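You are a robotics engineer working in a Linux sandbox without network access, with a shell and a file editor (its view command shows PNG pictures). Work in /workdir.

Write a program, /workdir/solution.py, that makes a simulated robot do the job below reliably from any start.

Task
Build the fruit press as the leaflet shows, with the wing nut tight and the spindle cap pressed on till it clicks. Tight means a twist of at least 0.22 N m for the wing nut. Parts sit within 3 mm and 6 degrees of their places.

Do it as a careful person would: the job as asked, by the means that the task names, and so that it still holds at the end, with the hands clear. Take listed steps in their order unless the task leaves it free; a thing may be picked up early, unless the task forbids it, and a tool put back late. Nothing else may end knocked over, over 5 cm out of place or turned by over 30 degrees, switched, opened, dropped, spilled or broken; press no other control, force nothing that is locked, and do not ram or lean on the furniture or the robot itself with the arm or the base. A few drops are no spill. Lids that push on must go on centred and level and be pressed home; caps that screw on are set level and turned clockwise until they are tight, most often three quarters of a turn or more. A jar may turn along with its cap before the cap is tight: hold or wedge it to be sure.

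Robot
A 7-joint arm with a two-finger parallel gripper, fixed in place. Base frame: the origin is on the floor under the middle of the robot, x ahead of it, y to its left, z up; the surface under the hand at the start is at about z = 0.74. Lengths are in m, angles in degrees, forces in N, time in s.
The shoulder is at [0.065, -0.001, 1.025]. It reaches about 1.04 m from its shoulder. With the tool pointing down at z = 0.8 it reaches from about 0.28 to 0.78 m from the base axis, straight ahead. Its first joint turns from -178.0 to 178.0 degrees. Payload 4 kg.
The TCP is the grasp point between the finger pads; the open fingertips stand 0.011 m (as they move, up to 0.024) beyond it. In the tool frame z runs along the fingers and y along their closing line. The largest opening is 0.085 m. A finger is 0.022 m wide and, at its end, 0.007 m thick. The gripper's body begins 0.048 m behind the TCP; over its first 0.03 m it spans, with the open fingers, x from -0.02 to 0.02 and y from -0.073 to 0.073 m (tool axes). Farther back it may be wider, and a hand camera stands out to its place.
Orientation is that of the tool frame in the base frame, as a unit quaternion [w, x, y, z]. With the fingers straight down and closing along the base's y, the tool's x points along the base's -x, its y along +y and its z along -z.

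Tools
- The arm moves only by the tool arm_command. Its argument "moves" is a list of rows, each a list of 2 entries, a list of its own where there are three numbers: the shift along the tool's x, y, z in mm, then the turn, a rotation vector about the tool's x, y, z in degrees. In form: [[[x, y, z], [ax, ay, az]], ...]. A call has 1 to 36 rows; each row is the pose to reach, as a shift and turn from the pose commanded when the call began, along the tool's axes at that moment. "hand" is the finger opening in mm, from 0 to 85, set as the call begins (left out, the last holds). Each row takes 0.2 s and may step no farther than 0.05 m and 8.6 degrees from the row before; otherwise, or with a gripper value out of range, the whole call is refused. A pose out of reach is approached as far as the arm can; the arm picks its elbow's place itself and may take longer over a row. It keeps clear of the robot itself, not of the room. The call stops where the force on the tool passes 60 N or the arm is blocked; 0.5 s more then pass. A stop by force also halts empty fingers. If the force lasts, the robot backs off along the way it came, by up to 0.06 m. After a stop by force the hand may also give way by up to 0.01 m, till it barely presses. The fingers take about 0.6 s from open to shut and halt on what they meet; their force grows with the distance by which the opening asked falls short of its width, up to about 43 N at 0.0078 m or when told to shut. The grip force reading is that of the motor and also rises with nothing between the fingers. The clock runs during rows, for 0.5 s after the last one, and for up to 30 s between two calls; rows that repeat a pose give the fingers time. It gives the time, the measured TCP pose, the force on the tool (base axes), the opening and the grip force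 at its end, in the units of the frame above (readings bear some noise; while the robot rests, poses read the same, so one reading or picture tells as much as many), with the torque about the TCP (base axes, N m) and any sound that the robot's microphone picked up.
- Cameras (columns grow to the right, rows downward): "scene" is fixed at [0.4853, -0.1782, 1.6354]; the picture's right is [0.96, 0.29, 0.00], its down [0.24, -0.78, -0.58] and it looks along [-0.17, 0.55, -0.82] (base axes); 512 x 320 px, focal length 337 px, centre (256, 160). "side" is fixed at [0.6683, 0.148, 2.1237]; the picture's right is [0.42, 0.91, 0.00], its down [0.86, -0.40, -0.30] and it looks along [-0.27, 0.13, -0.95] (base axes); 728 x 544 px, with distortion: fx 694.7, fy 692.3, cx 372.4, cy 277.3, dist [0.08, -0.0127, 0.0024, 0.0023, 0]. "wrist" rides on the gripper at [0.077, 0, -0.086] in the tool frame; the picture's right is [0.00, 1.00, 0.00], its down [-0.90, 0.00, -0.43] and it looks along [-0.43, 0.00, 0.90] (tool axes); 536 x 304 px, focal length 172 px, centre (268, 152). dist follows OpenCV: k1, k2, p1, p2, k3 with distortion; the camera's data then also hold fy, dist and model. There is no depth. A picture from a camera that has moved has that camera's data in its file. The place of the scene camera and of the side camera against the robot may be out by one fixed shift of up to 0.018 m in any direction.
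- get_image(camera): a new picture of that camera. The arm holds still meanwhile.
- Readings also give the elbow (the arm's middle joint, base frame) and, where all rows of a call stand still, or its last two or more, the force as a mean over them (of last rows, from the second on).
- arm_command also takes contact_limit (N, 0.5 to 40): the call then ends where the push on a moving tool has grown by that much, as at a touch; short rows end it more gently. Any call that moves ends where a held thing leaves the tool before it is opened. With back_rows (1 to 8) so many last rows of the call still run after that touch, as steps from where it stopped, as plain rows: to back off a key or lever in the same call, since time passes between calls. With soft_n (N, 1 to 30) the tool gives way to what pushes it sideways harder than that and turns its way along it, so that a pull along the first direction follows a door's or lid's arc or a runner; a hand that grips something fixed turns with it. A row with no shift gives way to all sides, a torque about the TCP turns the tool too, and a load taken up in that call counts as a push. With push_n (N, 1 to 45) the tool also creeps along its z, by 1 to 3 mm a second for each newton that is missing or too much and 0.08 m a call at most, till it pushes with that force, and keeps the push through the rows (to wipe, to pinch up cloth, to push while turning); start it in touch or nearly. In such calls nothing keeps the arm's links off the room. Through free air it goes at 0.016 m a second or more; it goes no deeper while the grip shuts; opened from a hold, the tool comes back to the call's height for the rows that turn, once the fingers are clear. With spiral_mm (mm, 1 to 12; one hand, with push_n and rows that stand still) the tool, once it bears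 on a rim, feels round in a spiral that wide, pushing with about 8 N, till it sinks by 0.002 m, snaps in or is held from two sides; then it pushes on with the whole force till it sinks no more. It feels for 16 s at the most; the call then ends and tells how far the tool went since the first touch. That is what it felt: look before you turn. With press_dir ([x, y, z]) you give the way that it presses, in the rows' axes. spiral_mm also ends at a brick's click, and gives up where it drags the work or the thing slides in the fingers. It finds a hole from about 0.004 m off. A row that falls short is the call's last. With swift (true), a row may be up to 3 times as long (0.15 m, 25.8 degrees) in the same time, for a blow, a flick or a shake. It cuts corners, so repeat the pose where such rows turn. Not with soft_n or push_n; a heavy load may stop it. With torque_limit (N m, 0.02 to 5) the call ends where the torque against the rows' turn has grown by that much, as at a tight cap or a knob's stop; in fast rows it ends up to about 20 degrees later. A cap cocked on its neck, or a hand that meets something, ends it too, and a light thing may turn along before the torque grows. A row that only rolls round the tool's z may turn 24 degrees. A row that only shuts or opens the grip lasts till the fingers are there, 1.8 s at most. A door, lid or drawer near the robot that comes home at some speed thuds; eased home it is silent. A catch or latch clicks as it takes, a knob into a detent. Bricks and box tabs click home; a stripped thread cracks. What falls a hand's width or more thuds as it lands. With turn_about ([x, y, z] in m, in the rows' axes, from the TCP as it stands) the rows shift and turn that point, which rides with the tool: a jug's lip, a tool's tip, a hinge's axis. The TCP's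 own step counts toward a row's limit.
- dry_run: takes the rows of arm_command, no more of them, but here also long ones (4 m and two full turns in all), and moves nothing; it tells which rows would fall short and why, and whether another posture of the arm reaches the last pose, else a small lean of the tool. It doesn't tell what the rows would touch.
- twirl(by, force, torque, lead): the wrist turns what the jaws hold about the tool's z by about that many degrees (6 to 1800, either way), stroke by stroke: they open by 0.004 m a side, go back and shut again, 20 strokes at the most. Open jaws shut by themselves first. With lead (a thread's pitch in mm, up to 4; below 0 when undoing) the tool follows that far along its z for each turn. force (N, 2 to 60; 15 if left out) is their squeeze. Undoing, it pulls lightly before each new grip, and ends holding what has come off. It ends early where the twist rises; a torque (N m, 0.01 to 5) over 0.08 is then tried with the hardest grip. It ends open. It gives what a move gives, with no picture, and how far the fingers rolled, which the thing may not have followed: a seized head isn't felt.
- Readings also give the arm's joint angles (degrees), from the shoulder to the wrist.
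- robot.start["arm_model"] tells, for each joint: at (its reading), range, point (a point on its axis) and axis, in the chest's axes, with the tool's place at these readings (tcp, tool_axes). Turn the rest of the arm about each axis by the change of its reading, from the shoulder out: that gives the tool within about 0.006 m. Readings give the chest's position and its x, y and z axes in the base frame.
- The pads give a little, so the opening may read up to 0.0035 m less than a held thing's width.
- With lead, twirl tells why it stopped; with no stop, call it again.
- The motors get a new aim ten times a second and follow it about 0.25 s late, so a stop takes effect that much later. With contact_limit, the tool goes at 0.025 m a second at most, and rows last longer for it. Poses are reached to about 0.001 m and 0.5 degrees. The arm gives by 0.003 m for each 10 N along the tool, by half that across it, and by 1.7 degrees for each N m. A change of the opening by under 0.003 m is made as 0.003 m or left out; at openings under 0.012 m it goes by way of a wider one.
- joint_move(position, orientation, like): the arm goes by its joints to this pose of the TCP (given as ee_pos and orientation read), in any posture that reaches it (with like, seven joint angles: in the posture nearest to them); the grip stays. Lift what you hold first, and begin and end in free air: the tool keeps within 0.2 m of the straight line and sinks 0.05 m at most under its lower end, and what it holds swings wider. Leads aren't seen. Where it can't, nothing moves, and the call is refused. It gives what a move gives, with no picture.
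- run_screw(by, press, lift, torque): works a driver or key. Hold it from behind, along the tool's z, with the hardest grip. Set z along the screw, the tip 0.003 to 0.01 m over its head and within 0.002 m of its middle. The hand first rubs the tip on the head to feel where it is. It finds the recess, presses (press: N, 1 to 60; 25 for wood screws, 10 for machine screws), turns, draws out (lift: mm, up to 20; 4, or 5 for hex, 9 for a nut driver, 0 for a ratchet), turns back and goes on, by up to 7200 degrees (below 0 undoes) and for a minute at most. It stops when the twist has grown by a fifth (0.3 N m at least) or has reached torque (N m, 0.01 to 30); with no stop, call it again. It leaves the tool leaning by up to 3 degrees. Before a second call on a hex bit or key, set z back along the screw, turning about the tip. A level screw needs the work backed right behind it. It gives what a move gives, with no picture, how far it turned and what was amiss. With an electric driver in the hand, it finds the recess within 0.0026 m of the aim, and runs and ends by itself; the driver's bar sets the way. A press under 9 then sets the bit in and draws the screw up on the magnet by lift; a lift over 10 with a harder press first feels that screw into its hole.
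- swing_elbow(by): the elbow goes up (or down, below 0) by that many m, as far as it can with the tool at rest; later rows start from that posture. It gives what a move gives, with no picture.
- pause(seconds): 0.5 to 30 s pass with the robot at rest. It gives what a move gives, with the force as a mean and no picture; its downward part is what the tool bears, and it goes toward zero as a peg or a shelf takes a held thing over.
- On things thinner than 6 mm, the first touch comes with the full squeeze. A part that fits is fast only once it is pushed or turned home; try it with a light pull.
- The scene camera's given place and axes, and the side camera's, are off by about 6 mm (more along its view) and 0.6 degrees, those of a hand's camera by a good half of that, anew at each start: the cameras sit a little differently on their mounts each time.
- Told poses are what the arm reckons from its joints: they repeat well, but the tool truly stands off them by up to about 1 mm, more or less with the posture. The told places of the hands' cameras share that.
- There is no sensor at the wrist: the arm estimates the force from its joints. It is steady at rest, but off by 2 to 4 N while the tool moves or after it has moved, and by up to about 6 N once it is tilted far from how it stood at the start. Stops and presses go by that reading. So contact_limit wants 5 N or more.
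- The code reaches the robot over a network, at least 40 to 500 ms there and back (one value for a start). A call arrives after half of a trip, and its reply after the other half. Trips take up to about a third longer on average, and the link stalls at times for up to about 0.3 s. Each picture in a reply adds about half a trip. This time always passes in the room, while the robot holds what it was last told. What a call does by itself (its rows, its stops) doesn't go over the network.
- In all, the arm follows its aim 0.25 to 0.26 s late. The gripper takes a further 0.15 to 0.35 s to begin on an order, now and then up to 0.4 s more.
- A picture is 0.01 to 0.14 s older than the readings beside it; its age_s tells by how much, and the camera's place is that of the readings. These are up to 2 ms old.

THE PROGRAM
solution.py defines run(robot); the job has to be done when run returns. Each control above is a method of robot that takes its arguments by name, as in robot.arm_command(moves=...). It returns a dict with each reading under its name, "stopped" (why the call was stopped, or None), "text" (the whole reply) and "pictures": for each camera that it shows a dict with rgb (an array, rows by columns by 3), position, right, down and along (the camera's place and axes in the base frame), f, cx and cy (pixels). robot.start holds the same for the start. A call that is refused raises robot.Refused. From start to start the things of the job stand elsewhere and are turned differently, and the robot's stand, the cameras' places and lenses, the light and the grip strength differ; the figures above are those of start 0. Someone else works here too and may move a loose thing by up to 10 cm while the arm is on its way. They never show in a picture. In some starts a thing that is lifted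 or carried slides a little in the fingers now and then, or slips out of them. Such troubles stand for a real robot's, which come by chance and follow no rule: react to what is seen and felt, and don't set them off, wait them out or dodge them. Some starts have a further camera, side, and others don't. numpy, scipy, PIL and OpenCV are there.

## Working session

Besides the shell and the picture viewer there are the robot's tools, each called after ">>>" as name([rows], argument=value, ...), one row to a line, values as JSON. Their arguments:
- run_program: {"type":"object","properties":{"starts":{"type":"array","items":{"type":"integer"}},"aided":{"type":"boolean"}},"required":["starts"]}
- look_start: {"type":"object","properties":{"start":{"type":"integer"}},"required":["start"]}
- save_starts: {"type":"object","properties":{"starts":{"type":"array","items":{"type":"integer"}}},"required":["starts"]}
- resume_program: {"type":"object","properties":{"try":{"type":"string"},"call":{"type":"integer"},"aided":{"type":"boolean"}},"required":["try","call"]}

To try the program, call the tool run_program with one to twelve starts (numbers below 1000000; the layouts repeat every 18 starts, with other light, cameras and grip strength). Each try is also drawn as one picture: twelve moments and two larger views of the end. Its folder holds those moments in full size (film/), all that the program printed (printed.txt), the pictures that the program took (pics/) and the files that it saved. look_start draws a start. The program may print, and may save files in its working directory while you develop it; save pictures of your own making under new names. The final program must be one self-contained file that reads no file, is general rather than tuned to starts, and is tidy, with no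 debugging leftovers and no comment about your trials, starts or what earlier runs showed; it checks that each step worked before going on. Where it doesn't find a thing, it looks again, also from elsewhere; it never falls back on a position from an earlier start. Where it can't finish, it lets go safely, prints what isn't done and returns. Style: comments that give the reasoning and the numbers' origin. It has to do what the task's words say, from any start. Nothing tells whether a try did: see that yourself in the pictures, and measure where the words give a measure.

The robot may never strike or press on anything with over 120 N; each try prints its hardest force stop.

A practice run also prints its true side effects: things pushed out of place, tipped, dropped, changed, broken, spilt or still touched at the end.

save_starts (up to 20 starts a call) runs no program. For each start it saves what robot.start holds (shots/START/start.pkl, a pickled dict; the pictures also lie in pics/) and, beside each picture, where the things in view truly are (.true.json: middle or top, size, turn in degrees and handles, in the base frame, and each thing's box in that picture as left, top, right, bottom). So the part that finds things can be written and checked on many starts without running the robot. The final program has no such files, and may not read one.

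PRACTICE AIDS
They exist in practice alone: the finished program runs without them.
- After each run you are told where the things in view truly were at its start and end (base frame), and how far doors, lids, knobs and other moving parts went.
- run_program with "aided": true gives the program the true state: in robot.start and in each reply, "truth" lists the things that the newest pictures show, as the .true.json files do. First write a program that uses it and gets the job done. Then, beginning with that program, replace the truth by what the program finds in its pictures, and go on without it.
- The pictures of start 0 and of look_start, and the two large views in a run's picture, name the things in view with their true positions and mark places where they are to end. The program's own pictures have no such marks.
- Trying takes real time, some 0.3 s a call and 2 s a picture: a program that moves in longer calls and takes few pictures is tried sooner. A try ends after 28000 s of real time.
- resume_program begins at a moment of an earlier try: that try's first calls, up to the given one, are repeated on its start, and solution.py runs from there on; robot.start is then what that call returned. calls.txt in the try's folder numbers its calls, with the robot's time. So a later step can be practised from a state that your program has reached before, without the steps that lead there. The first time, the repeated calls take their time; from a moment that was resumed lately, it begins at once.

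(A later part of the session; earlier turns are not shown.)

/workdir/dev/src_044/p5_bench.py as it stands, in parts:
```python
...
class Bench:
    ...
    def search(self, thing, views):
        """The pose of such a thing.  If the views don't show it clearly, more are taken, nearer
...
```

```bash
cd /workdir; cat src/p6*; cat dev/hook.py dev/drop3.py
```

```text
# ------------------------------------------------------------------------------- choosing grips

class Hold(NamedTuple):
    """A way to grip a part."""
    tool: np.ndarray   # the hand's pose in the part's frame
    width: float
    opening: float
    cost: float


def hold_at(width, tip, pitch, heading=0, wider=0.024, cost=0.0):
    """The grip in which the middle of the fingertips' end comes to lie at tip."""
    return Hold(hand_at(tip, heading, pitch) @ shift(z=-fingertip(width)), width, width + wider, cost)


def axial_holds(width, low, pitches, cost=0.0):
    """Grips across a part's axis, with the pads' lowest corner at the height low."""
    return [hold_at(width, (0.014 * sin, 0, low + 0.011 * abs(sin)), p, cost=cost * abs(p))
            for p, sin in zip(pitches, np.sin(np.radians(pitches)))]


def stave_holds():
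    """The staves stand under 6 mm apart on the inside, so the pads keep to their outer 7 mm.
    The steep pitches, with the hand outside the basket, suit a stave that lies on the bench."""
    return [hold_at(0.022, (0.011 * np.cos(np.radians(p)) - 0.002 + max(0, 0.0002 * p), 0, 0.081), p * side, 90 - 90 * side, 0.014, 0.06 * abs(p))
            for side in (1, -1) for p in (-65, -55, -45, -24, -18, -14, -10, -5, 0, 5, 10, 14, 18, 24)]


def hoop_holds():
    """The hoop is wider than the hand opens, so it is taken by its wall."""
    pitches = (-28, -20, -10, 0, 10, 20, 28)
    return [hold_at(0.016, (0.008 * sin, y, 0.004 + 0.011 * abs(sin)), p, wider=0.02, cost=0.01 * abs(p))
            for y in (-0.0605, 0.0605) for p, sin in zip(pitches, np.sin(np.radians(pitches)))]


def pinches(width, *points, heading=0):
    """Grips from all round a closing line through each point.  Where there is no room for the
    middle of the pads, their end or a corner has to do."""
    pads = (0, 0.009, 0), (0, 0.004, 1), (0.007, 0.004, 1.5), (-0.007, 0.004, 1.5), (0.008, 0.0025, 2.5), (-0.008, 0.0025, 2.5)
    return [Hold(hand_at(point, heading, pitch) @ shift(side, 0, depth - fingertip(width)), width, min(width + 0.012, 0.085), cost)
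            for point in points for pitch in range(-180, 180, 10) for side, depth, cost in pads]


def on_axis(*heights):
    return [height * Z for height in heights]


def either_end(name):
    return UPRIGHT, about(middle_of(name), UPSIDE_DOWN)


ANY_WAY, BOTH_WAYS = np.arange(0, 360, 15), (0, 180)


class Part(NamedTuple):
    low: float                     # the height of its underside in the press
    holds: list                    # grips that suit its place there
    pinches: list                  # grips to stand it up again after a fall
    turns: tuple = ANY_WAY         # turns about its axis that leave it looking the same
    flips: tuple = (UPRIGHT,)      # the same for turning it over
    seated: tuple = ANY_WAY        # the turns that it may have in the press
    entry: float = SPINDLE_TOP     # the height at which it meets what it goes into or over
    driven: float = 0.0            # the last stretch, which it has to be screwed or pressed down
    release: float = 0.012         # how much the fingers open to let go in the press


# In the leaflet's order.  The spindle stands far out of the disc and plate, so the hand takes
# them aslant, beside it.
PARTS = {
    "disc": Part(0.042, axial_holds(0.024, 0.006, (38, 45), 0.1), pinches(0.024, *on_axis(0.015))),
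    "stave": Part(SLOT_FLOOR, stave_holds(),
                  pinches(0.022, *on_axis(0.085, 0.068, 0.048)) + pinches(0.010, *on_axis(0.085, 0.068, 0.048), heading=90),
                  BOTH_WAYS, either_end("stave"), (0,), SLOT_MOUTH, release=0.002),
    "hoop": Part(0.124, hoop_holds(), pinches(0.016, (0, 0.0605, 0.012), (0, -0.0605, 0.012)), entry=BASKET_TOP, release=0.008),
    "plate": Part(0.066, axial_holds(0.024, 0.062, (30, 38, 45), 0.05), pinches(0.024, *on_axis(0.072, 0.05))),
    "block": Part(0.151, axial_holds(0.032, 0.003, (-20, -10, -5, 0, 5, 10, 20), 0.03),
                  pinches(0.032, (0, 0, 0.01), (0.028, 0, 0.01), (-0.028, 0, 0.01)) + pinches(0.080, (0, 0, 0.01), heading=90),
                  BOTH_WAYS, either_end("block"), BOTH_WAYS),
    "collar": Part(0.171, axial_holds(0.032, 0.002, (-10, 0, 10, 20), 0.05), pinches(0.032, *on_axis(0.005)), flips=either_end("collar")),
    "nut": Part(0.181, axial_holds(0.024, 0.0025, (0,)),
                pinches(0.024, *on_axis(0.008)) + pinches(0.058, *on_axis(0.018), heading=90) + pinches(0.007, (0.022, 0, 0.017), (-0.022, 0, 0.017)),
                BOTH_WAYS, driven=0.010),
    "cap": Part(0.205, axial_holds(0.021, 0.0025, (-10, 0, 10, 20), 0.05), pinches(0.021, *on_axis(0.008)), driven=0.0015),
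}


class Place(NamedTuple):
    """Where a part is to be put."""
    host: Thing                  # the stand or a rack; None for the bare bench
    seat: np.ndarray             # the part's pose in the host's frame
    guided: float = 0.0          # how far it goes into or over the host
    release: float = 0.012
    cost: float = 0.0
    tipped: np.ndarray = UPRIGHT   # how it stands on an edge, against its seat, when it is let go

    @property
    def pose(self):
        return self.seat if self.host is None else self.host.pose @ self.seat


class Plan(NamedTuple):
    cost: float
    hold: Hold = None
    same: np.ndarray = None   # which of its like-looking poses the part is taken to be in
    place: Place = None
    taking: float = np.inf    # the grip's share of the cost


AWKWARD, HOPELESS = 10, 40   # costs: 0 is comfortable; at 10 the hand brushes something or the arm falls short
HOVER = 0.01                 # how far over what takes it a part is held for a last look
RIM_OPENING = 0.016          # puts one finger in the middle of the stand's gutter


def strain(arm, T, guided, rise):
    """The cost of the arm's posture, for coming down to T from rise above it.  Over the last
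    stretch, guided long, the part cannot lean."""
    def lean(P):
        return norm(turn_between(P, arm.in_reach(P)))

    slant, heel = 180 - tilt_of(T), abs(np.degrees(np.arcsin(T[2, 1].clip(-1, 1))))
    if slant > 80 or heel > 50:
        return HOPELESS
    _, bend, roll = arm.posture(T)
    cost = 0.08 * max(0, slant - 45) + 0.05 * heel + 0.5 * max(0, abs(roll) - ROLL + 10)
    cost += 0.3 * max(0, 25 - bend) + max(0, 12 - bend)   # a straight wrist swings wildly
    cost += 40 * max(0, 0.28 - norm((T[:3, 3] - WRIST_TO_TCP * T[:3, 2] - arm.shoulder)[:2]))   # so does one near the base
    return cost if cost > HOPELESS else cost + 4 * lean(T) + 1.5 * lean(raised(T, guided)) + 0.02 * lean(raised(T, rise))


def crowding(arm, T, gaps, solids, rise, own=()):
    """The cost of the lack of room for the hand on that way, with the fingers at either of the
    gaps.  At the last gap they must also pass the solids own."""
    if carry(T, np.vstack(hand_skin(gaps[0])))[:, 2].min() < BENCH - 0.001:
        return HOPELESS
    path = [arm.in_reach(backed(T, z)) for z in ticks(0, rise, 0.02)]
    ends, rest = (np.vstack([carry(P, points) for P in path]) for points in hand_skin(*gaps))
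    cost = (np.interp(clearance(ends, solids, 0.008), (-0.003, -0.001, 0, 0.008), (40, 10, 1.5, 0))
            + np.interp(clearance(rest, solids), (-0.003, 0.002, 0.005, 0.02), (60, 10, 2, 0)))
    if own and cost < HOPELESS:
        passing = np.vstack([carry(P, points) for P in path for points in hand_skin(gaps[-1])])
        cost += HOPELESS * ramp(-clearance(passing, own, 0.001), 0, 0.002)
    return cost


class Planner:
    """Chooses how to take a part so that the same grip also suits where it goes."""

    def __init__(self, bench):
        self.bench, self.arm = bench, bench.arm
        self.failed = []   # poses of the hand in which a grip went wrong

    def takings(self, part, hold, solids):
        """The ways to take a part with that hold."""
        kind, own = PARTS[part.name], placed(part.shape, part.pose)
        if part.on is self.bench.stand:   # there is little room in the press
            hold = hold._replace(opening=hold.width + kind.release + 0.002)
        for same in (flip @ spin(Z, a) for flip in kind.flips for a in kind.turns):
            T = part.pose @ same @ hold.tool
            cost = hold.cost + strain(self.arm, T, 0.016 if part.on else 0.002, 0.06)
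            if cost < HOPELESS:
                cost += crowding(self.arm, T, (hold.width, hold.opening), solids, 0.06, own)
                cost += 4 * sum(apart(T, P) < 0.012 and norm(turn_between(T, P)) < 14 for P in self.failed)
            yield Plan(cost, hold, same)

    def placing(self, name, hold, place, solids, limit=HOPELESS):
        """The cost of putting a part there with that hold; exact only if it is under limit."""
        T, rise = place.pose @ place.tipped @ hold.tool, max(0.04, place.guided + 0.02)
        cost = place.cost + strain(self.arm, T, place.guided, rise)
        if cost < limit:
            # The spindle must not stand between the camera and the part when that is aimed.
            hover = raised(place.pose @ place.tipped, place.guided + HOVER)
            cost += 8 * ramp(hidden(carry(hover, skin_of(name, 0.02)), carry(hover @ hold.tool, CAMERA), solids).mean(), 0.1, 0.6)
            cost += crowding(self.arm, T, (hold.width + place.release,), solids, rise)
        return cost

    def cheapest(self, part, holds, places):
        """The best plan to bring a part to one of the places."""
        best, solids, known = Plan(HOPELESS), self.bench.solids(part), {}
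        for cost, hold, same, *_ in sorted((plan for hold in holds for plan in self.takings(part, hold, solids)), key=first):
            if cost >= best.cost:
                break
            begin = self.arm.posture(part.pose @ same @ hold.tool)[2]
            for place in (p for p in places if cost + p.cost < best.cost):
                key = id(hold), id(place)
                if key not in known:
                    known[key] = self.placing(part.name, hold, place, solids, best.cost - cost), self.arm.posture(place.pose @ hold.tool)[2]
                more, end = known[key]
                # Of equally good ways, take the one with the least rolling of the wrist.
                rolling = abs(begin - end) / 400 + abs(begin - self.arm.roll) / 1000
                best = min(best, Plan(cost + more + rolling, hold, same, place, cost), key=first)
        return best

    def seats(self, name, seat):
        kind = PARTS[name]
        return [Place(self.bench.stand, raised(seat, kind.driven) @ spin(Z, a), kind.entry - kind.low - kind.driven, kind.release)
                for a in kind.seated]

    def stooping(self, name, T, solids):
        """The cost of standing up a part that lies on its side at T: the hand leans half way
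        toward its top to take it, and as far the other way to put it down."""
        hands = [hand_at(carry(P, skin_of(name)[:, 2].max() * Z) + 0.03 * Z, bearing(-side * P[:3, 2]), 45 * side)
                 for P in (T @ flip for flip in PARTS[name].flips) for side in (1, -1)]
        return min(strain(self.arm, hand, 0, 0.06) + crowding(self.arm, hand, (0.05,), solids, 0.04) for hand in hands)

    def rests(self, part):
        """Places to put a part down: a stave in a free pocket, and any part on the open bench."""
        name, relief, solids, places = part.name, self.bench.relief(part), self.bench.solids(part), []
        for host, seat in self.bench.sockets(part) if name == "stave" else ():
            top = carry(host.pose @ seat, STAVE * Z)
            if host.name == "rack":   # far pockets are hard to take from again
                cost = 3 * norm(top - part.middle) + 40 * max(0, norm(top[:2]) - 0.65)
                places += [Place(host, seat @ spin(Z, a), RACK_TOP - RACK_FLOOR, cost=cost) for a in BOTH_WAYS]
        skin = skin_of(name)
        spots = np.array([radius * toward(a) + BENCH * Z for radius in ticks(0.42, 0.62, 0.02) for a in range(0, 100, 3)])
        room = relief.room[relief.index(spots)] - norm((skin - middle_of(name))[:, :2], axis=1).max()
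        costs = np.interp(room, (0.005, 0.02, 0.08), (HOPELESS, 3, 0)) + 3 * norm(spots - part.middle, axis=1)
        lies = [lie @ spin(Z, a) for lie in LIES[name] for a in PARTS[name].turns if a == 0 or a % 90 == 0 and abs(lie[2, 2]) < 0.5]
        # An upright part may be let go a little tipped, as it then falls onto its foot.
        turns = [spin(axis, a) for axis in (X, Y) for a in (20, -20)]
        tips = [about(skin[carry(turn, skin)[:, 2].argmin()], turn) for turn in turns]
        for _ in range(3):
            spot, cost = spots[costs.argmin()], costs.min()
            costs[norm(spots - spot, axis=1) < 0.07] = HOPELESS
            for seat in (shift(*spot) @ spin(Z, bearing(spot) + a) @ lie for lie in lies for a in range(0, 360, 30)):
                # Each quarter turn takes one more grip, and promises less the longer the part has been worked on.
                quarters = round(tilt_of(seat) / 90)
                more = quarters * (12 + 0.5 * part.attempts) + (self.stooping(name, seat, solids) if quarters == 1 else 3 * quarters)
                places.append(Place(None, seat, cost=cost + more))
                places += [Place(None, seat, cost=cost + 4, tipped=tip) for tip in tips if not quarters]
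        return sorted(places, key=lambda place: place.cost)

    def choose(self, part, seat):
        """A plan that brings a part to its seat or, if no grip will do that, to where one does.
        With no seat, it is only put down somewhere."""
        kind, solids = PARTS[part.name], self.bench.solids(part)
        if seat is None:
            return self.cheapest(part, kind.holds + ([] if part.on else kind.pinches), self.rests(part))
        seats = self.seats(part.name, seat)
        plan = self.cheapest(part, kind.holds, seats)
        if plan.cost > AWKWARD:
            least = min(self.placing(part.name, hold, place, solids) for hold in kind.holds for place in seats)
            if plan.cost > least + AWKWARD:
                detour = self.cheapest(part, kind.pinches + kind.holds, self.rests(part))
                if detour.cost + least + 4 < plan.cost or not plan.hold:
                    return detour
        return plan

    def aside(self, part):
        """Where to put the part that is in the hand."""
        hold, solids = Hold(inv(part.local), self.arm.gap, self.arm.gap, 0), self.bench.solids()
        return min(self.rests(part), key=lambda place: self.placing(part.name, hold, place, solids))

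    def passes(self, part, shifts):
        """Whether a part can be shifted like that without coming against anything."""
        skin, solids = part.skin(0.005), self.bench.solids(part)
        return clearance(np.vstack([skin + s for s in shifts]), solids, 0.001) > min(0, clearance(skin, solids)) - 0.001

    def way_out(self, part):
        """The level shift that brings a fallen part out from under things, so that it can rise."""
        for offset in (reach * toward(a) for reach in ticks(0, 0.12, 0.02) for a in range(0, 360, 30)):
            if self.passes(part, [s * offset + 0.003 * Z for s in ticks(0, 1, 0.125)] + [offset + z * Z for z in ticks(0.003, 0.06, 0.006)]):
                return 1.2 * offset
        return np.zeros(3)

    def pushing(self, part):
        """How to push a part that lies cramped into the open, with the back of a shut finger: the
        cost, the hand's pose behind the part, and the level shift."""
        solids, relief, middle = self.bench.solids(part), self.bench.relief(part), part.middle
        skin, best = part.skin() - middle, (HOPELESS, None, None)
        if middle[2] + skin[:, 2].min() > BENCH + 0.005 or relief.room[relief.index(middle)] > 0.05:
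            return best
        for angle in range(0, 360, 20):
            way, side = toward(angle), toward(angle + 90)
            room = relief.room[relief.index(middle + 0.08 * way)]
            path = np.outer(ticks(0.008, 0.08, 0.008), way)
            if room < 0.03 or not any(self.passes(part, path + swerve * side) for swerve in (0, -0.006, 0.006)):
                continue
            for aside, turn, pitch in grid(ticks(-0.014, 0.014, 0.007), (90, -90), ticks(-45, 45, 15)):
                # A push beside the middle turns the part more than it moves it.
                cost = 4 * ramp(room, 0.08, 0.03) + 250 * abs(aside) + 0.02 * abs(pitch)
                behind = (skin[abs(skin @ side - aside) < 0.016] @ way).min() - 0.018
                tip = np.r_[(middle + aside * side + behind * way)[:2], BENCH + 0.003 + 0.011 * np.sin(np.radians(abs(pitch)))]
                T = hand_at(tip, angle + turn, pitch) @ shift(z=-fingertip(0))
                for P in (T, shift(*0.05 * way) @ T, shift(*0.09 * way) @ T):
                    if cost < best[0]:
                        cost += (strain(self.arm, P, 0, 0.04) + crowding(self.arm, P, (0,), solids, 0.04)) / 2
                best = min(best, (cost, T, 0.09 * way), key=first)
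        return best

    def drawing(self, length):
        """How to draw the stand that much nearer, and not up against other things: the cost, the
        hand's pose on its rim, and the level shift."""
        stand, solids, plans = self.bench.stand, self.bench.solids(), []
        relief, wall = self.bench.relief(stand), stand.shape[0]
        for angle, turn in grid(ticks(-45, 45, 15), (90, -90)):
            way = -toward(self.arm.azimuth(stand.pose) + angle)
            offset = length / np.cos(np.radians(angle)) * way
            tip = carry(stand.pose, (wall.high[2] - 0.009) * Z) + (wall.radius + wall.bore) / 2 * way
            T = hand_at(tip, bearing(way) + turn) @ shift(z=-fingertip(0))
            room = relief.room[relief.index(stand.pose[:3, 3] + offset)] - wall.radius
            cost = 200 * norm(offset) + 20 * ramp(room, 0.04, 0) + strain(self.arm, T, 0.01, 0.04)
            plans.append((cost + crowding(self.arm, T, (RIM_OPENING,), solids, 0.04), T, offset))
        return min(plans, key=first)

    def share_out(self, staves):
        """A stave for each slot.  Far staves need a leaning hand, which not all slots allow."""
        holds, solids = PARTS["stave"].holds, self.bench.solids()
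        places = [self.seats("stave", slot)[0] for slot in SLOTS]
        takes = np.array([[min(plan.cost for plan in self.takings(stave, hold, others)) for hold in holds]
                          for stave in staves for others in [self.bench.solids(stave)]])
        puts = np.array([[self.placing("stave", hold, place, solids) for hold in holds] for place in places])
        ways = np.array([[apart(place.pose, stave.pose) for stave in staves] for place in places])
        return [staves[k] for k in linear_sum_assignment((puts[:, None] + takes).min(2) + 3 * ways)[1]]




# ---- practice logging (not part of the final program)
import pickle as _pickle, time as _time, traceback as _tb
np.set_printoptions(suppress=True, linewidth=220, precision=4)
_S = {"n": 0, "t": 0.0, "truth": None, "rec": [], "depth": 0}
def say(*a):
    with open("log.txt", "a") as f: print("%3d %5.1f" % (_S["n"], _S["t"]), *a, file=f)
def _mm(v): return np.round(1000 * np.asarray(v), 1).tolist()
def _d(A, B): return _mm((inv(A) @ B)[:3, 3]), np.round(turn_between(A, B), 1).tolist()
class _Robot:
    def __init__(s, r): s.r, s.start, s.Refused = r, r.start, r.Refused
    def __getattr__(s, name):
        def call(**kw):
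            out = getattr(s.r, name)(**kw); _S["n"] += 1; _S["t"] = out.get("t", _S["t"]); _S["reply"] = out
            if name == "get_image": _S["truth"] = out.get("truth")
            return out
        return call
def _true(name, near):
    t = _S["truth"]
    if not t: return None
    t = t["things"] if isinstance(t, dict) else t
    t = [x for x in t if x["name"].split()[-1] == name]
    if not t: return None
    x = min(t, key=lambda x: norm(np.array(x["centre"]) - near))
    return x["centre"], x["yaw"], x["tilt"], x["foot_top_z"]
def _wrap(cls, name, after):
    if not hasattr(cls, name): return
    old = getattr(cls, name)
    def new(self, *a, **k):
        before = after(self, None, *a, first=True, **k)
        out = old(self, *a, **k)
        after(self, out, *a, first=False, before=before, **k)
        return out
    setattr(cls, name, new)
_read = Arm.read
def _read2(self, reply):
    _read(self, reply); self.reply = reply
Arm.read = _read2
_send = Arm.send
def _send2(self, poses, opening=None, **limits):
    try: return _send(self, poses, opening, **limits)
    finally:
        r = self.reply; extra = [l[:60] for l in r["text"].split("\n") if l.split(":")[0] not in ("t","ee_pos","orientation","ft_force","ft_torque","finger_gap","grasp_force","joint angles","elbow","chest position","chest axes","joints allow a turn about the tool's z of","mean force")]
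        st, b, ro = self.posture(self.pose)
        say("   send", len(poses), opening, limits or "", r["ee_pos"], "err", _mm((self.pose - poses[-1])[:3, 3]), round(norm(turn_between(self.pose, poses[-1])), 1), "F", r["ft_force"], "Tz", r["ft_torque"][2], "gap", r["finger_gap"],
            "d%.3f j6 %.0f/%.0f j7 %.0f/%.0f j3 %.0f" % (st, b, r["joint angles"][5], ro, self.roll, r["joint angles"][2]), extra or "")
Arm.send = _send2
_look = Arm.look
def _look2(self):
    v = _look(self); v.n = _S["n"]; b = _S.get("bench")
    _S["rec"].append(dict(n=v.n, tool=v.tool, gap=v.gap, mount=self.mount, truth=_S["truth"],
        things=[(t.name, t.pose, b.things.index(t.on) if t.on in b.things else None, t is b.held) for t in b.things]))
    _pickle.dump(_S["rec"], open("rec.pkl", "wb"))
    return v
Arm.look = _look2
_fit = fit
def fit(views, shape, T, *a, **k):
    P, share = _fit(views, shape, T, *a, **k); _S["share"] = round(float(share), 2); return P, share
_settle = settle
def settle(*a, **k):
    P, score = _settle(*a, **k); _S["share"] = (_S["share"], round(float(score), 2)); return P, score
def _centre(thing, T): return carry(T, (0, 0, max(s.high[2] for s in thing.shape) / 2))
def _follow(self, out, thing, view, *a, first, before=None, **k):
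    if first: return thing.pose
    say(" follow", thing.name, out, "share", _S["share"], _d(before, thing.pose), np.round(_centre(thing, thing.pose), 4), _true(thing.name, _centre(thing, thing.pose)) or "")
_wrap(Bench, "follow", _follow)
def _held(self, out, view, *a, first, before=None, **k):
    p = self.bench.held
    if first: return p.local
    c = _centre(p, view.tool @ p.local)
    say(" held", p.name, round(out, 2), _d(before, p.local), np.round(c, 4), round(tilt_of(view.tool @ p.local), 1), _true(p.name, c) or "")
_wrap(Builder, "follow_held", _held)
def _pitch(hold): return np.degrees(np.arctan2(-hold.tool[2, 0], -hold.tool[2, 2]))
def _choose(self, out, part, *a, first, before=None, **k):
    if first: return _time.process_time()
    if not out.hold: return say("PLAN", part.name, "none")
    T = part.pose @ out.same @ out.hold.tool
    say("PLAN", part.name, "cost %.1f/%.1f pitch %.0f w %.0f slant %.0f" % (out.cost, out.taking, _pitch(out.hold), 1000 * out.hold.width, 180 - tilt_of(T)), np.round(part.middle, 3),
        "->", out.place.host.name if out.place.host else "bench", np.round(out.place.pose[:3, 3], 3), "tilt %.0f" % tilt_of(out.place.pose @ out.place.tipped), "%.1fs" % (_time.process_time() - before))
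_wrap(Planner, "choose", _choose)
def _again(self, out, thing, *a, first, before=None, **k):
    say("FIND", thing.name, "..." if first else "FOUND", np.round(thing.middle, 4), round(tilt_of(thing.pose)), "" if first else (thing.on.name if thing.on else None, _true(thing.name, thing.middle)))
_wrap(Bench, "find_part", _again)
_wrap(Bench, "find_host", _again)
def _guesses(self, out, part, views, near, reach, *a, first, before=None, **k):
    if first: return _time.process_time()
    say(" guesses", reach, [v.n for v in views], np.round(near, 3), [(round(float(s), 2), np.round(carry(T, middle_of(part.name)), 3).tolist(), round(tilt_of(T)), h.name if h else None) for s, T, h in out[:2]], "%.0fs" % (_time.process_time() - before))
_wrap(Bench, "guesses", _guesses)
_init = Stuck.__init__
def _init2(self, *a):
    say("TROUBLE", type(self).__name__, *a); _init(self, *a)
Stuck.__init__ = _init2
def _lower(self, out, part, place, first, before=None):
    if not first: say(" lowered", part.name, "short %.1f" % (1000 * (part.pose - place.pose @ place.tipped)[2, 3]))
_wrap(Builder, "lower", _lower)
def _out(self, out, part, first, before=None):
    if not first and out.any(): say("WAYOUT", out)
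_wrap(Planner, "way_out", _out)
def _seated(self, out, part, *a, first, before=None, **k):
    if not first and part.on is self.bench.stand and _S.get(id(part)) is not part.local:
        _S[id(part)] = part.local; say("SEATED" if out else "UNSEATED", part.name, _d(a[0], part.local))
_wrap(Builder, "is_seated", _seated)
def _dragging(self, out, part, first, before=None):
    if first: return _time.process_time()
    say("DRAGPLAN", part.name, round(out[0], 1), "" if out[1] is None else (round(180 - tilt_of(out[1])), out[1][:3, 3], out[2]), "%.1fs" % (_time.process_time() - before))
_wrap(Planner, "pushing", _dragging)
_wrap(Builder, "push", lambda self, out, part, *a, first, before=None: first and say("DRAG", part.name))
_wrap(Builder, "uncover", lambda self, out, part, *a, first, before=None: first and say("UNCOVER", part.name))
def _survey(self, out, first, before=None):
    if first: _S["bench"] = self
    else: say("SURVEY", np.round(self.arm.mount * [1e3, 1e3, 1e3, 1, 1, 1], 2), [(t.name, np.round(t.pose[:2, 3], 3).tolist()) for t in self.things if t.name != "stave"])
_wrap(Bench, "survey", _survey)
_run = run
def run(robot):
    try: _run(_Robot(robot)); print("t %.0f" % _S["t"])
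    except Exception: say(_tb.format_exc()); print(_tb.format_exc()[-600:])
    say("END")

# ---- practice: let parts fall in motion at a random point of the carry
import random as _random
_D = {"r": None, "seen": set(), "res": [], "open": None}
_lower0 = Builder.lower
def _lower_drop(self, part, place):
    arm = self.arm
    r = _D["r"] = _D["r"] or _random.Random(int(1e9 * part.pose[0, 3]))
    if place.host is self.bench.stand:
        if _D["open"] and _D["open"][0] is part:
            say("RESULT ok", part.name, _S["n"] - _D["open"][1]); _D["res"].append("%s+%d" % (part.name, _S["n"] - _D["open"][1])); _D["open"] = None
        if id(part) not in _D["seen"] and not _D["open"]:
            _D["seen"].add(id(part))
            if r.random() < _P.get(part.name, 0.0):
                old = arm.send; _D["open"] = part, _S["n"]
                def send(rows, opening=None, **k):
                    del arm.send
                    n = r.randrange(1, max(2, len(rows) - 3))
                    old(rows[:n]); old(rows[n:n + 3] or rows[-1:], arm.gap + 0.012); say("DROP", part.name, np.round(part.middle, 3), "row", n, len(rows), "off %.3f" % norm((part.middle - self.bench.stand.pose[:3, 3])[:2]))
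                    raise Slipped("dropped")
                arm.send = send
    return _lower0(self, part, place)
Builder.lower = _lower_drop
_leave0 = Builder.leave
def _leave(self):
    print(*_D["res"], "OPEN " + _D["open"][0].name if _D["open"] else ""); _leave0(self)
Builder.leave = _leave
_P = {"stave": 0.3}
class _Over(Exception): pass
_look3 = Arm.look
def _look4(self):
    if _S["n"] > 750: raise _Over
    return _look3(self)
Arm.look = _look4
_catch0 = Builder.catch_up
def _catch(self):
    if self.jobs[-1][0].name == "hoop": raise Stuck("enough")
    _catch0(self)
Builder.catch_up = _catch
```

```bash
cd /workdir; ls runs | tail -30; cat dev/sh.sh; W=210 dev/sh.sh 044_start8012 "" 236 275 | head -70
```

```text
041_start7006
041_start7007
041_start7014
041_start7015
041_start7016
041_start7017
042_start113
042_start5015
042_start7001
042_start7004
043_start8010
043_start8011
043_start8012
043_start8013
043_start8014
043_start8015
043_start8016
043_start8017
043_start8018
043_start8019
043_start8020
043_start8021
044_start8012
044_start8013
044_start8018
044_start8019
044_start8022
044_start8023
045_start8012
046_start8012
#!/bin/bash
# sh.sh run [pattern] [from] [to]: very compact log
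awk -v a=${3:-0} -v b=${4:-99999} '$1>=a && $1<=b' /workdir/runs/$1/log.txt | grep -E "${2:-DROP|PLAN|TROUBLE|FOUND|WAYOUT|UNSEATED|RESULT|DRAG|UNCOVER|Error|File}" | grep -v "Slipped dropped" | sed -E "s/^ *([0-9]+) +[0-9.]+/\1/; s/ d0\.[0-9]+ j6.*j3 -?[0-9]+//; s/\{'contact_limit': ([0-9.]+)\}/CL\1/; s/, / /g; s/None/-/g; s/\b0\././g; s/ +/ /g; s/array//g; s/FIND //; s/(guesses[^(]*\([^)]*\)).*/\1/" | cut -c1-${W:-150}
240 PLAN stave cost 10.6/4.0 pitch -45 w 22 slant 45 [.401 .361 .745] -> rack [.276 .687 .746] tilt 0 6.0s
250 PLAN stave cost 3.0/.3 pitch -5 w 22 slant 5 [.276 .687 .794] -> stand [.462 .583 .782] tilt 0 .2s
255 RESULT ok stave 65
```

```bash
cd /workdir; for r in runs/039* runs/040* runs/041* runs/042* runs/043* runs/044*; do [ -f $r/log.txt ] && python3 - $r <<'E'
import sys,re
r=sys.argv[1]; v=[];oor=0
for l in open(r+"/log.txt"):
    m=re.search(r"j6 (-?\d+)/(-?\d+)",l)
    if m: v.append(int(m.group(2)))
    oor+= "out of reach" in l
print(r[5:],"min j6",min(v),"n<15:",sum(x<15 for x in v),"oor",oor, end=" | ")
E
done
```

```text
039_start5004 min j6 21 n<15: 0 oor 0 | 039_start5005 min j6 32 n<15: 0 oor 0 | 039_start5006 min j6 41 n<15: 0 oor 0 | 039_start5007 min j6 28 n<15: 0 oor 0 | 039_start5008 min j6 20 n<15: 0 oor 0 | 039_start5009 min j6 18 n<15: 0 oor 0 | 039_start5016 min j6 30 n<15: 0 oor 0 | 039_start5017 min j6 20 n<15: 0 oor 0 | 039_start5018 min j6 21 n<15: 0 oor 0 | 039_start5019 min j6 32 n<15: 0 oor 0 | 039_start5020 min j6 28 n<15: 0 oor 0 | 039_start5021 min j6 23 n<15: 0 oor 0 | 040_start113 min j6 24 n<15: 0 oor 0 | 040_start5009 min j6 24 n<15: 0 oor 0 | 040_start5010 min j6 30 n<15: 0 oor 0 | 040_start5011 min j6 26 n<15: 0 oor 0 | 040_start5012 min j6 22 n<15: 0 oor 0 | 040_start5013 min j6 30 n<15: 0 oor 0 | 040_start5014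 min j6 24 n<15: 0 oor 0 | 040_start5015 min j6 34 n<15: 0 oor 0 | 040_start5022 min j6 21 n<15: 0 oor 0 | 040_start5023 min j6 42 n<15: 0 oor 0 | 040_start5024 min j6 29 n<15: 0 oor 0 | 040_start5025 min j6 25 n<15: 0 oor 0 | 041_start7000 min j6 25 n<15: 0 oor 0 | 041_start7001 min j6 22 n<15: 0 oor 0 | 041_start7002 min j6 21 n<15: 0 oor 0 | 041_start7003 min j6 32 n<15: 0 oor 0 | 041_start7004 min j6 30 n<15: 0 oor 0 | 041_start7005 min j6 28 n<15: 0 oor 0 | 041_start7006 min j6 29 n<15: 0 oor 0 | 041_start7007 min j6 24 n<15: 0 oor 0 | 041_start7014 min j6 0 n<15: 8 oor 0 | 041_start7015 min j6 39 n<15: 0 oor 0 | 041_start7016 min j6 21 n<15: 0 oor 0 | 041_start7017 min j6 23 n<15: 0 oor 0 | 042_start113 min j6 21 n<15: 0 oor 0 | 042_start5015 min j6 26 n<15: 0 oor 0 | 042_start7001 min j6 22 n<15: 0 oor 0 | 042_start7004 min j6 23 n<15: 0 oor 0 | 043_start8010 min j6 20 n<15: 0 oor 0 | 043_start8011 min j6 44 n<15: 0 oor 0 | 043_start8012 min j6 -51 n<15: 20 oor 56 | 043_start8013 min j6 -118 n<15: 735 oor 449 | 043_start8014 min j6 19 n<15: 0 oor 0 | 043_start8015 min j6 16 n<15: 0 oor 0 | 043_start8016 min j6 30 n<15: 0 oor 0 | 043_start8017 min j6 29 n<15: 0 oor 0 | 043_start8018 min j6 26 n<15: 0 oor 0 | 043_start8019 min j6 47 n<15: 0 oor 0 | 043_start8020 min j6 24 n<15: 0 oor 0 | 043_start8021 min j6 31 n<15: 0 oor 0 | 044_start8012 min j6 -118 n<15: 284 oor 161 | 044_start8013 min j6 41 n<15: 0 oor 0 | 044_start8018 min j6 41 n<15: 0 oor 0 | 044_start8019 min j6 -4 n<15: 4 oor 0 | 044_start8022 min j6 33 n<15: 0 oor 0 | 044_start8023 min j6 -6 n<15: 4 oor 0 | 
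```

```bash
cd /workdir; awk '$1>=238 && $1<=266' runs/044_start8012/log.txt | cut -c1-230; echo; grep -B3 -A3 -E "j6 -?[0-9]+/(-[0-9]+|[0-9]) " runs/041_start7014/log.txt | cut -c1-210 | head -50
```

```text
238 536.1    send 1 0.0238  [0.4926, 0.5731, 0.8836] err [0.4, 0.1, -0.8] 0.0 F [0.4, -1.3, -1.1] Tz 0.07 gap 0.0242 d0.709 j6 81/81 j7 -10/-6 j3 14 
239 537.5    send 3 None  [0.4927, 0.5732, 0.9179] err [0.4, 0.3, -0.5] 0.1 F [-0.8, -0.2, -2.5] Tz -0.02 gap 0.0242 d0.718 j6 87/87 j7 -10/-6 j3 14 
240 537.5  follow stand True share 0.69 ([-0.2, 0.1, 0.0], [-0.0, 0.0, -0.0]) [0.4452 0.5278 0.8476] 
240 537.5  follow stave True share 0.66 ([-0.1, 0.0, 0.0], [0.0, -0.0, 0.0]) [0.4871 0.5678 0.8296] 
240 537.5 SEATED stave ([-0.1, 0.0, 0.0], [0.0, -0.0, 0.0])
240 537.5 PLAN stave cost 10.6/4.0 pitch -45 w 22 slant 45 [0.401 0.361 0.745] -> rack [0.276 0.687 0.746] tilt 0 6.0s
241 550.7    send 28 0.036  [0.4126, 0.3118, 0.7943] err [0.8, -0.1, 0.3] 0.3 F [0.1, 0.0, 1.7] Tz 0.03 gap 0.0359 d0.411 j6 47/54 j7 -26/-24 j3 10 
242 550.7  follow stave True share (0.73, 0.7) ([0.0, -1.2, -0.3], [-1.3, -0.0, -0.0]) [0.4013 0.3616 0.745 ] 
243 553.4    send 7 None {'contact_limit': 9} [0.4107, 0.312, 0.7681] err [0.0, 0.0, 0.3] 0.5 F [-1.1, -0.8, 1.9] Tz -0.05 gap 0.0359 d0.406 j6 46/52 j7 -21/-19 j3 9 
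244 554.9    send 1 0  [0.4107, 0.3121, 0.7683] err [0.0, 0.1, 0.5] 0.5 F [-1.1, -0.9, 1.9] Tz -0.07 gap 0.0218 d0.406 j6 46/52 j7 -21/-19 j3 9 
245 556.1    send 2 None  [0.4105, 0.3122, 0.7925] err [-0.2, 0.2, 0.7] 0.5 F [-2.5, -0.5, 0.3] Tz -0.18 gap 0.0218 d0.404 j6 47/53 j7 -25/-23 j3 9 
246 563.1    send 28 None  [0.2611, 0.6703, 0.8705] err [1.5, -0.2, 0.6] 0.5 F [1.7, 1.7, 0.6] Tz 0.15 gap 0.0218 d0.523 j6 28/-12 j7 -107/99 j3 29 
247 563.1  held stave 0.73 ([0.3, 0.1, -0.4], [0.1, 0.0, -0.0]) [0.2773 0.6862 0.8195] 0.4 
247 563.1  follow rack True share 0.75 ([0.1, -0.1, 0.0], [0.0, 0.0, 0.0]) [0.2295 0.6402 0.751 ] 
248 565.8    send 6 None {'contact_limit': 9} [0.2603, 0.6718, 0.8444] err [0.2, 0.6, 2.9] 0.3 F [1.8, -0.6, 4.3] Tz 0.27 gap 0.0218 d0.520 j6 27/-9 j7 -115/95 j3 32 
248 565.8  lowered stave short 0.0
249 567.6    send 1 0.0338  [0.2608, 0.672, 0.8444] err [0.7, 0.8, 2.9] 0.3 F [1.4, -0.7, 0.5] Tz 0.29 gap 0.0339 d0.521 j6 27/-9 j7 -115/95 j3 32 
250 569.0    send 3 None  [0.2597, 0.6713, 0.877] err [-0.4, 0.0, -0.5] 0.4 F [-0.1, 1.1, -0.3] Tz -0.11 gap 0.0339 d0.523 j6 28/-13 j7 -107/97 j3 28 
250 569.0 PLAN stave cost 3.0/0.3 pitch -5 w 22 slant 5 [0.276 0.687 0.794] -> stand [0.462 0.583 0.782] tilt 0 0.2s
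251 572.1    send 9 0.036  [0.2813, 0.6929, 0.8851] err [-0.4, 0.4, 0.3] 0.4 F [0.5, -0.9, -0.4] Tz 0.03 gap 0.0371 d0.721 j6 86/-86 j7 -28/149 j3 -14 
252 572.1  follow rack True share 0.85 ([0.1, 0.2, 0.0], [0.0, 0.0, -0.1]) [0.2295 0.6404 0.751 ] 
252 572.1  follow stave True share 0.9 ([0.0, 0.1, 0.0], [0.0, -0.0, -0.0]) [0.2763 0.687  0.7935] 
253 575.2    send 8 None {'contact_limit': 9} [0.2824, 0.6922, 0.8504] err [0.5, -0.3, -0.5] 0.3 F [-0.9, -1.2, -1.0] Tz -0.03 gap 0.0371 d0.717 j6 82/-84 j7 -29/145 j3 -27 
254 576.8    send 1 0  [0.2823, 0.6922, 0.8507] err [0.4, -0.3, -0.2] 0.3 F [-0.3, -1.0, -0.6] Tz -0.09 gap 0.0218 d0.717 j6 82/-83 j7 -29/145 j3 -27 
255 578.0    send 2 None  [0.2818, 0.6922, 0.8753] err [-0.0, -0.3, 0.4] 0.2 F [-0.2, -0.5, -2.2] Tz -0.02 gap 0.0218 d0.721 j6 86/-87 j7 -28/146 j3 -28 
255 578.0 RESULT ok stave 65
256 582.3    send 15 None  [0.4388, 0.6297, 0.9993] err [-24.9, 38.6, 88.5] 13.2 F [-3.0, 0.2, 0.3] Tz -0.01 gap 0.0218 d0.727 j6 91/-96 j7 4/175 j3 -70 ['out of reach, approached as far as the arm can: row 9 (row 9']
257 582.3  held stave 0.72 ([-0.5, 0.4, -0.3], [0.1, 0.3, -0.0]) [0.4384 0.6284 0.9412] 6.6 
257 582.3  follow stand True share 0.75 ([-0.6, 0.1, 0.0], [-0.0, 0.0, -0.3]) [0.4449 0.5283 0.8476] 
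258 584.7    send 3 None  [0.448, 0.6139, 0.9632] err [-15.8, 22.4, 52.1] 7.5 F [-0.7, -0.6, -1.3] Tz 0.01 gap 0.0218 d0.720 j6 87/-101 j7 10/176 j3 -102 ['out of reach, approached as far as the arm can: row 2 (row 2']
259 584.7  held stave 0.75 ([-0.1, -0.2, -0.5], [0.1, 0.1, 0.0]) [0.4469 0.61   0.9048] 3.9 
259 584.7  follow stand True share 0.74 ([-0.2, -0.3, -0.0], [-0.0, 0.0, -0.2]) [0.4446 0.5282 0.8476] 
260 587.4    send 2 None  [0.4518, 0.6078, 0.9519] err [-11.6, 16.4, 40.3] 6.2 F [-0.5, -1.0, -1.5] Tz -0.05 gap 0.0218 d0.717 j6 86/-101 j7 11/176 j3 -102 ['out of reach, approached as far as the arm can: row 1 (row 1']
261 587.4  held stave 0.75 ([-0.1, 0.2, 0.1], [0.1, -0.0, -0.0]) [0.4505 0.6032 0.8936] 3.3 
261 587.4  follow stand True share 0.77 ([0.2, 0.2, -0.0], [-0.0, 0.0, -0.0]) [0.4449 0.5282 0.8476] 
262 589.8    send 2 None  [0.4515, 0.6056, 0.947] err [-12.2, 14.0, 35.5] 5.7 F [0.3, -1.5, -1.3] Tz 0.02 gap 0.0218 d0.714 j6 84/-101 j7 12/175 j3 -102 ['out of reach, approached as far as the arm can: row 1 (row 1']
263 589.8  held stave 0.7 ([0.2, 0.2, 0.3], [0.1, -0.2, -0.0]) [0.4501 0.6012 0.889 ] 3.5 
263 589.8  follow stand True share 0.73 ([-0.2, -0.1, 0.0], [0.0, -0.0, 0.0]) [0.4448 0.5283 0.8476] 
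264 591.5    send 2 None  [0.4534, 0.6019, 0.9404] err [-10.2, 10.2, 29.2] 5.3 F [-0.4, -1.4, -0.1] Tz -0.07 gap 0.0218 d0.711 j6 83/-100 j7 13/175 j3 -98 ['out of reach, approached as far as the arm can: row 1 (row 1']
265 591.5  held stave 0.74 ([0.4, 0.4, -0.1], [0.1, -0.3, -0.0]) [0.4519 0.5974 0.8823] 3.5 
265 591.5  follow stand True share 0.74 ([-0.2, 0.1, 0.0], [-0.0, 0.0, -0.1]) [0.4447 0.5285 0.8476] 
266 593.2    send 1 None  [0.4541, 0.6006, 0.9379] err [-9.8, 8.6, 26.6] 4.9 F [-0.8, -0.7, -0.3] Tz -0.08 gap 0.0218 d0.710 j6 83/-101 j7 14/175 j3 -102 ['out of reach, approached as far as the arm can: row 1 (row 1']

291 695.0 DRAG nut
292 713.8    send 31 0  [0.3302, 0.449, 0.8092] err [0.0, 0.1, -0.1] 0.2 F [0.4, -0.9, 2.6] Tz -0.1 gap 0.0 d0.447 j6 33/21 j7 116/57 j3 -43 
293 716.4    send 9 None {'contact_limit': 9} [0.3297, 0.449, 0.7694] err [-0.5, 0.1, 0.1] 0.2 F [0.7, -0.4, 2.2] Tz 0.14 gap 0.0 d0.443 j6 30/16 j7 125/57 j3 -40 
294 720.9    send 8 None {'contact_limit': 9} [0.2458, 0.4172, 0.7691] err [0.2, -0.9, -0.2] 0.2 F [0.8, -0.2, 2.2] Tz 0.19 gap 0.0 d0.362 j6 26/2 j7 148/53 j3 -37 
295 722.5    send 4 None  [0.2458, 0.4178, 0.8094] err [0.2, -0.3, 0.1] 0.3 F [-0.6, -0.7, 0.5] Tz -0.12 gap 0.0 d0.366 j6 27/8 j7 132/52 j3 -42 
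295 722.5 FIND nut ... [0.2029 0.4303 0.7506] 139 
296 728.0    send 23 0.085  [0.1492, 0.404, 1.0002] err [-0.1, 0.6, 0.2] 0.1 F [1.6, -0.6, -0.4] Tz 0.09 gap 0.0853 d0.502 j6 68/76 j7 129/99 j3 -69 
298 731.9    send 13 0.085  [0.1763, 0.4848, 1.0003] err [0.3, 0.9, 0.3] 0.3 F [-0.6, -1.2, 0.7] Tz -0.01 gap 0.0853 d0.576 j6 74/77 j7 40/23 j3 -40 
--
331 833.6  guesses 0.09 [325, 327, 329, 331] [0.266 0.388 0.752] [(0.69, [0.267, 0.388, 0.753], 90, None), (0.69, [0.267, 0.388, 0.753], 90, None)] 7s
331 833.6 FIND nut FOUND [0.2666 0.3882 0.7529] 90 (None, None)
331 833.6 PLAN nut cost 15.8/9.4 pitch -70 w 58 slant 26 [0.267 0.388 0.753] -> bench [0.172 0.448 0.74 ] tilt 20 0.9s
333 851.6    send 37 0.07  [0.2577, 0.3728, 0.8135] err [-0.2, 0.1, 0.2] 0.2 F [-0.6, -1.0, 2.3] Tz -0.11 gap 0.0704 d0.340 j6 22/8 j7 -13/-62 j3 -32 
334 851.6  follow nut True share (0.45, 0.59) ([0.4, -0.1, -0.7], [-0.8, -2.8, 0.0]) [0.2659 0.3884 0.7529] 
335 855.0    send 10 None {'contact_limit': 9} [0.2651, 0.3825, 0.77] err [0.5, -0.2, -0.6] 0.3 F [0.4, -0.5, 2.6] Tz 0.08 gap 0.0704 d0.343 j6 21/-0 j7 4/-61 j3 -32 
336 857.0    send 1 0  [0.265, 0.3823, 0.7703] err [0.4, -0.4, -0.3] 0.4 F [0.1, -0.5, 2.1] Tz 0.03 gap 0.0581 d0.343 j6 21/-0 j7 4/-62 j3 -32 
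337 858.2    send 2 None  [0.2649, 0.3828, 0.7944] err [0.3, 0.1, -0.2] 0.3 F [-0.8, 0.0, -0.6] Tz -0.09 gap 0.0581 d0.346 j6 21/4 j7 -8/-62 j3 -31 
338 864.2    send 16 None  [0.1629, 0.4517, 0.776] err [0.8, -0.2, -0.0] 0.2 F [-2.4, -2.1, 1.7] Tz 0.53 gap 0.0581 d0.552 j6 74/69 j7 -149/-142 j3 12 
339 864.2  held nut 0.57 ([-0.3, 0.7, 0.2], [-0.2, -0.0, -0.0]) [0.1771 0.4459 0.7671] 19.9 
340 866.2    send 3 None {'contact_limit': 9} [0.1624, 0.4526, 0.7662] err [-0.4, 0.6, 3.5] 0.4 F [-1.7, -2.3, 8.4] Tz 0.51 gap 0.0581 d0.554 j6 73/68 j7 -150/-143 j3 13 
```

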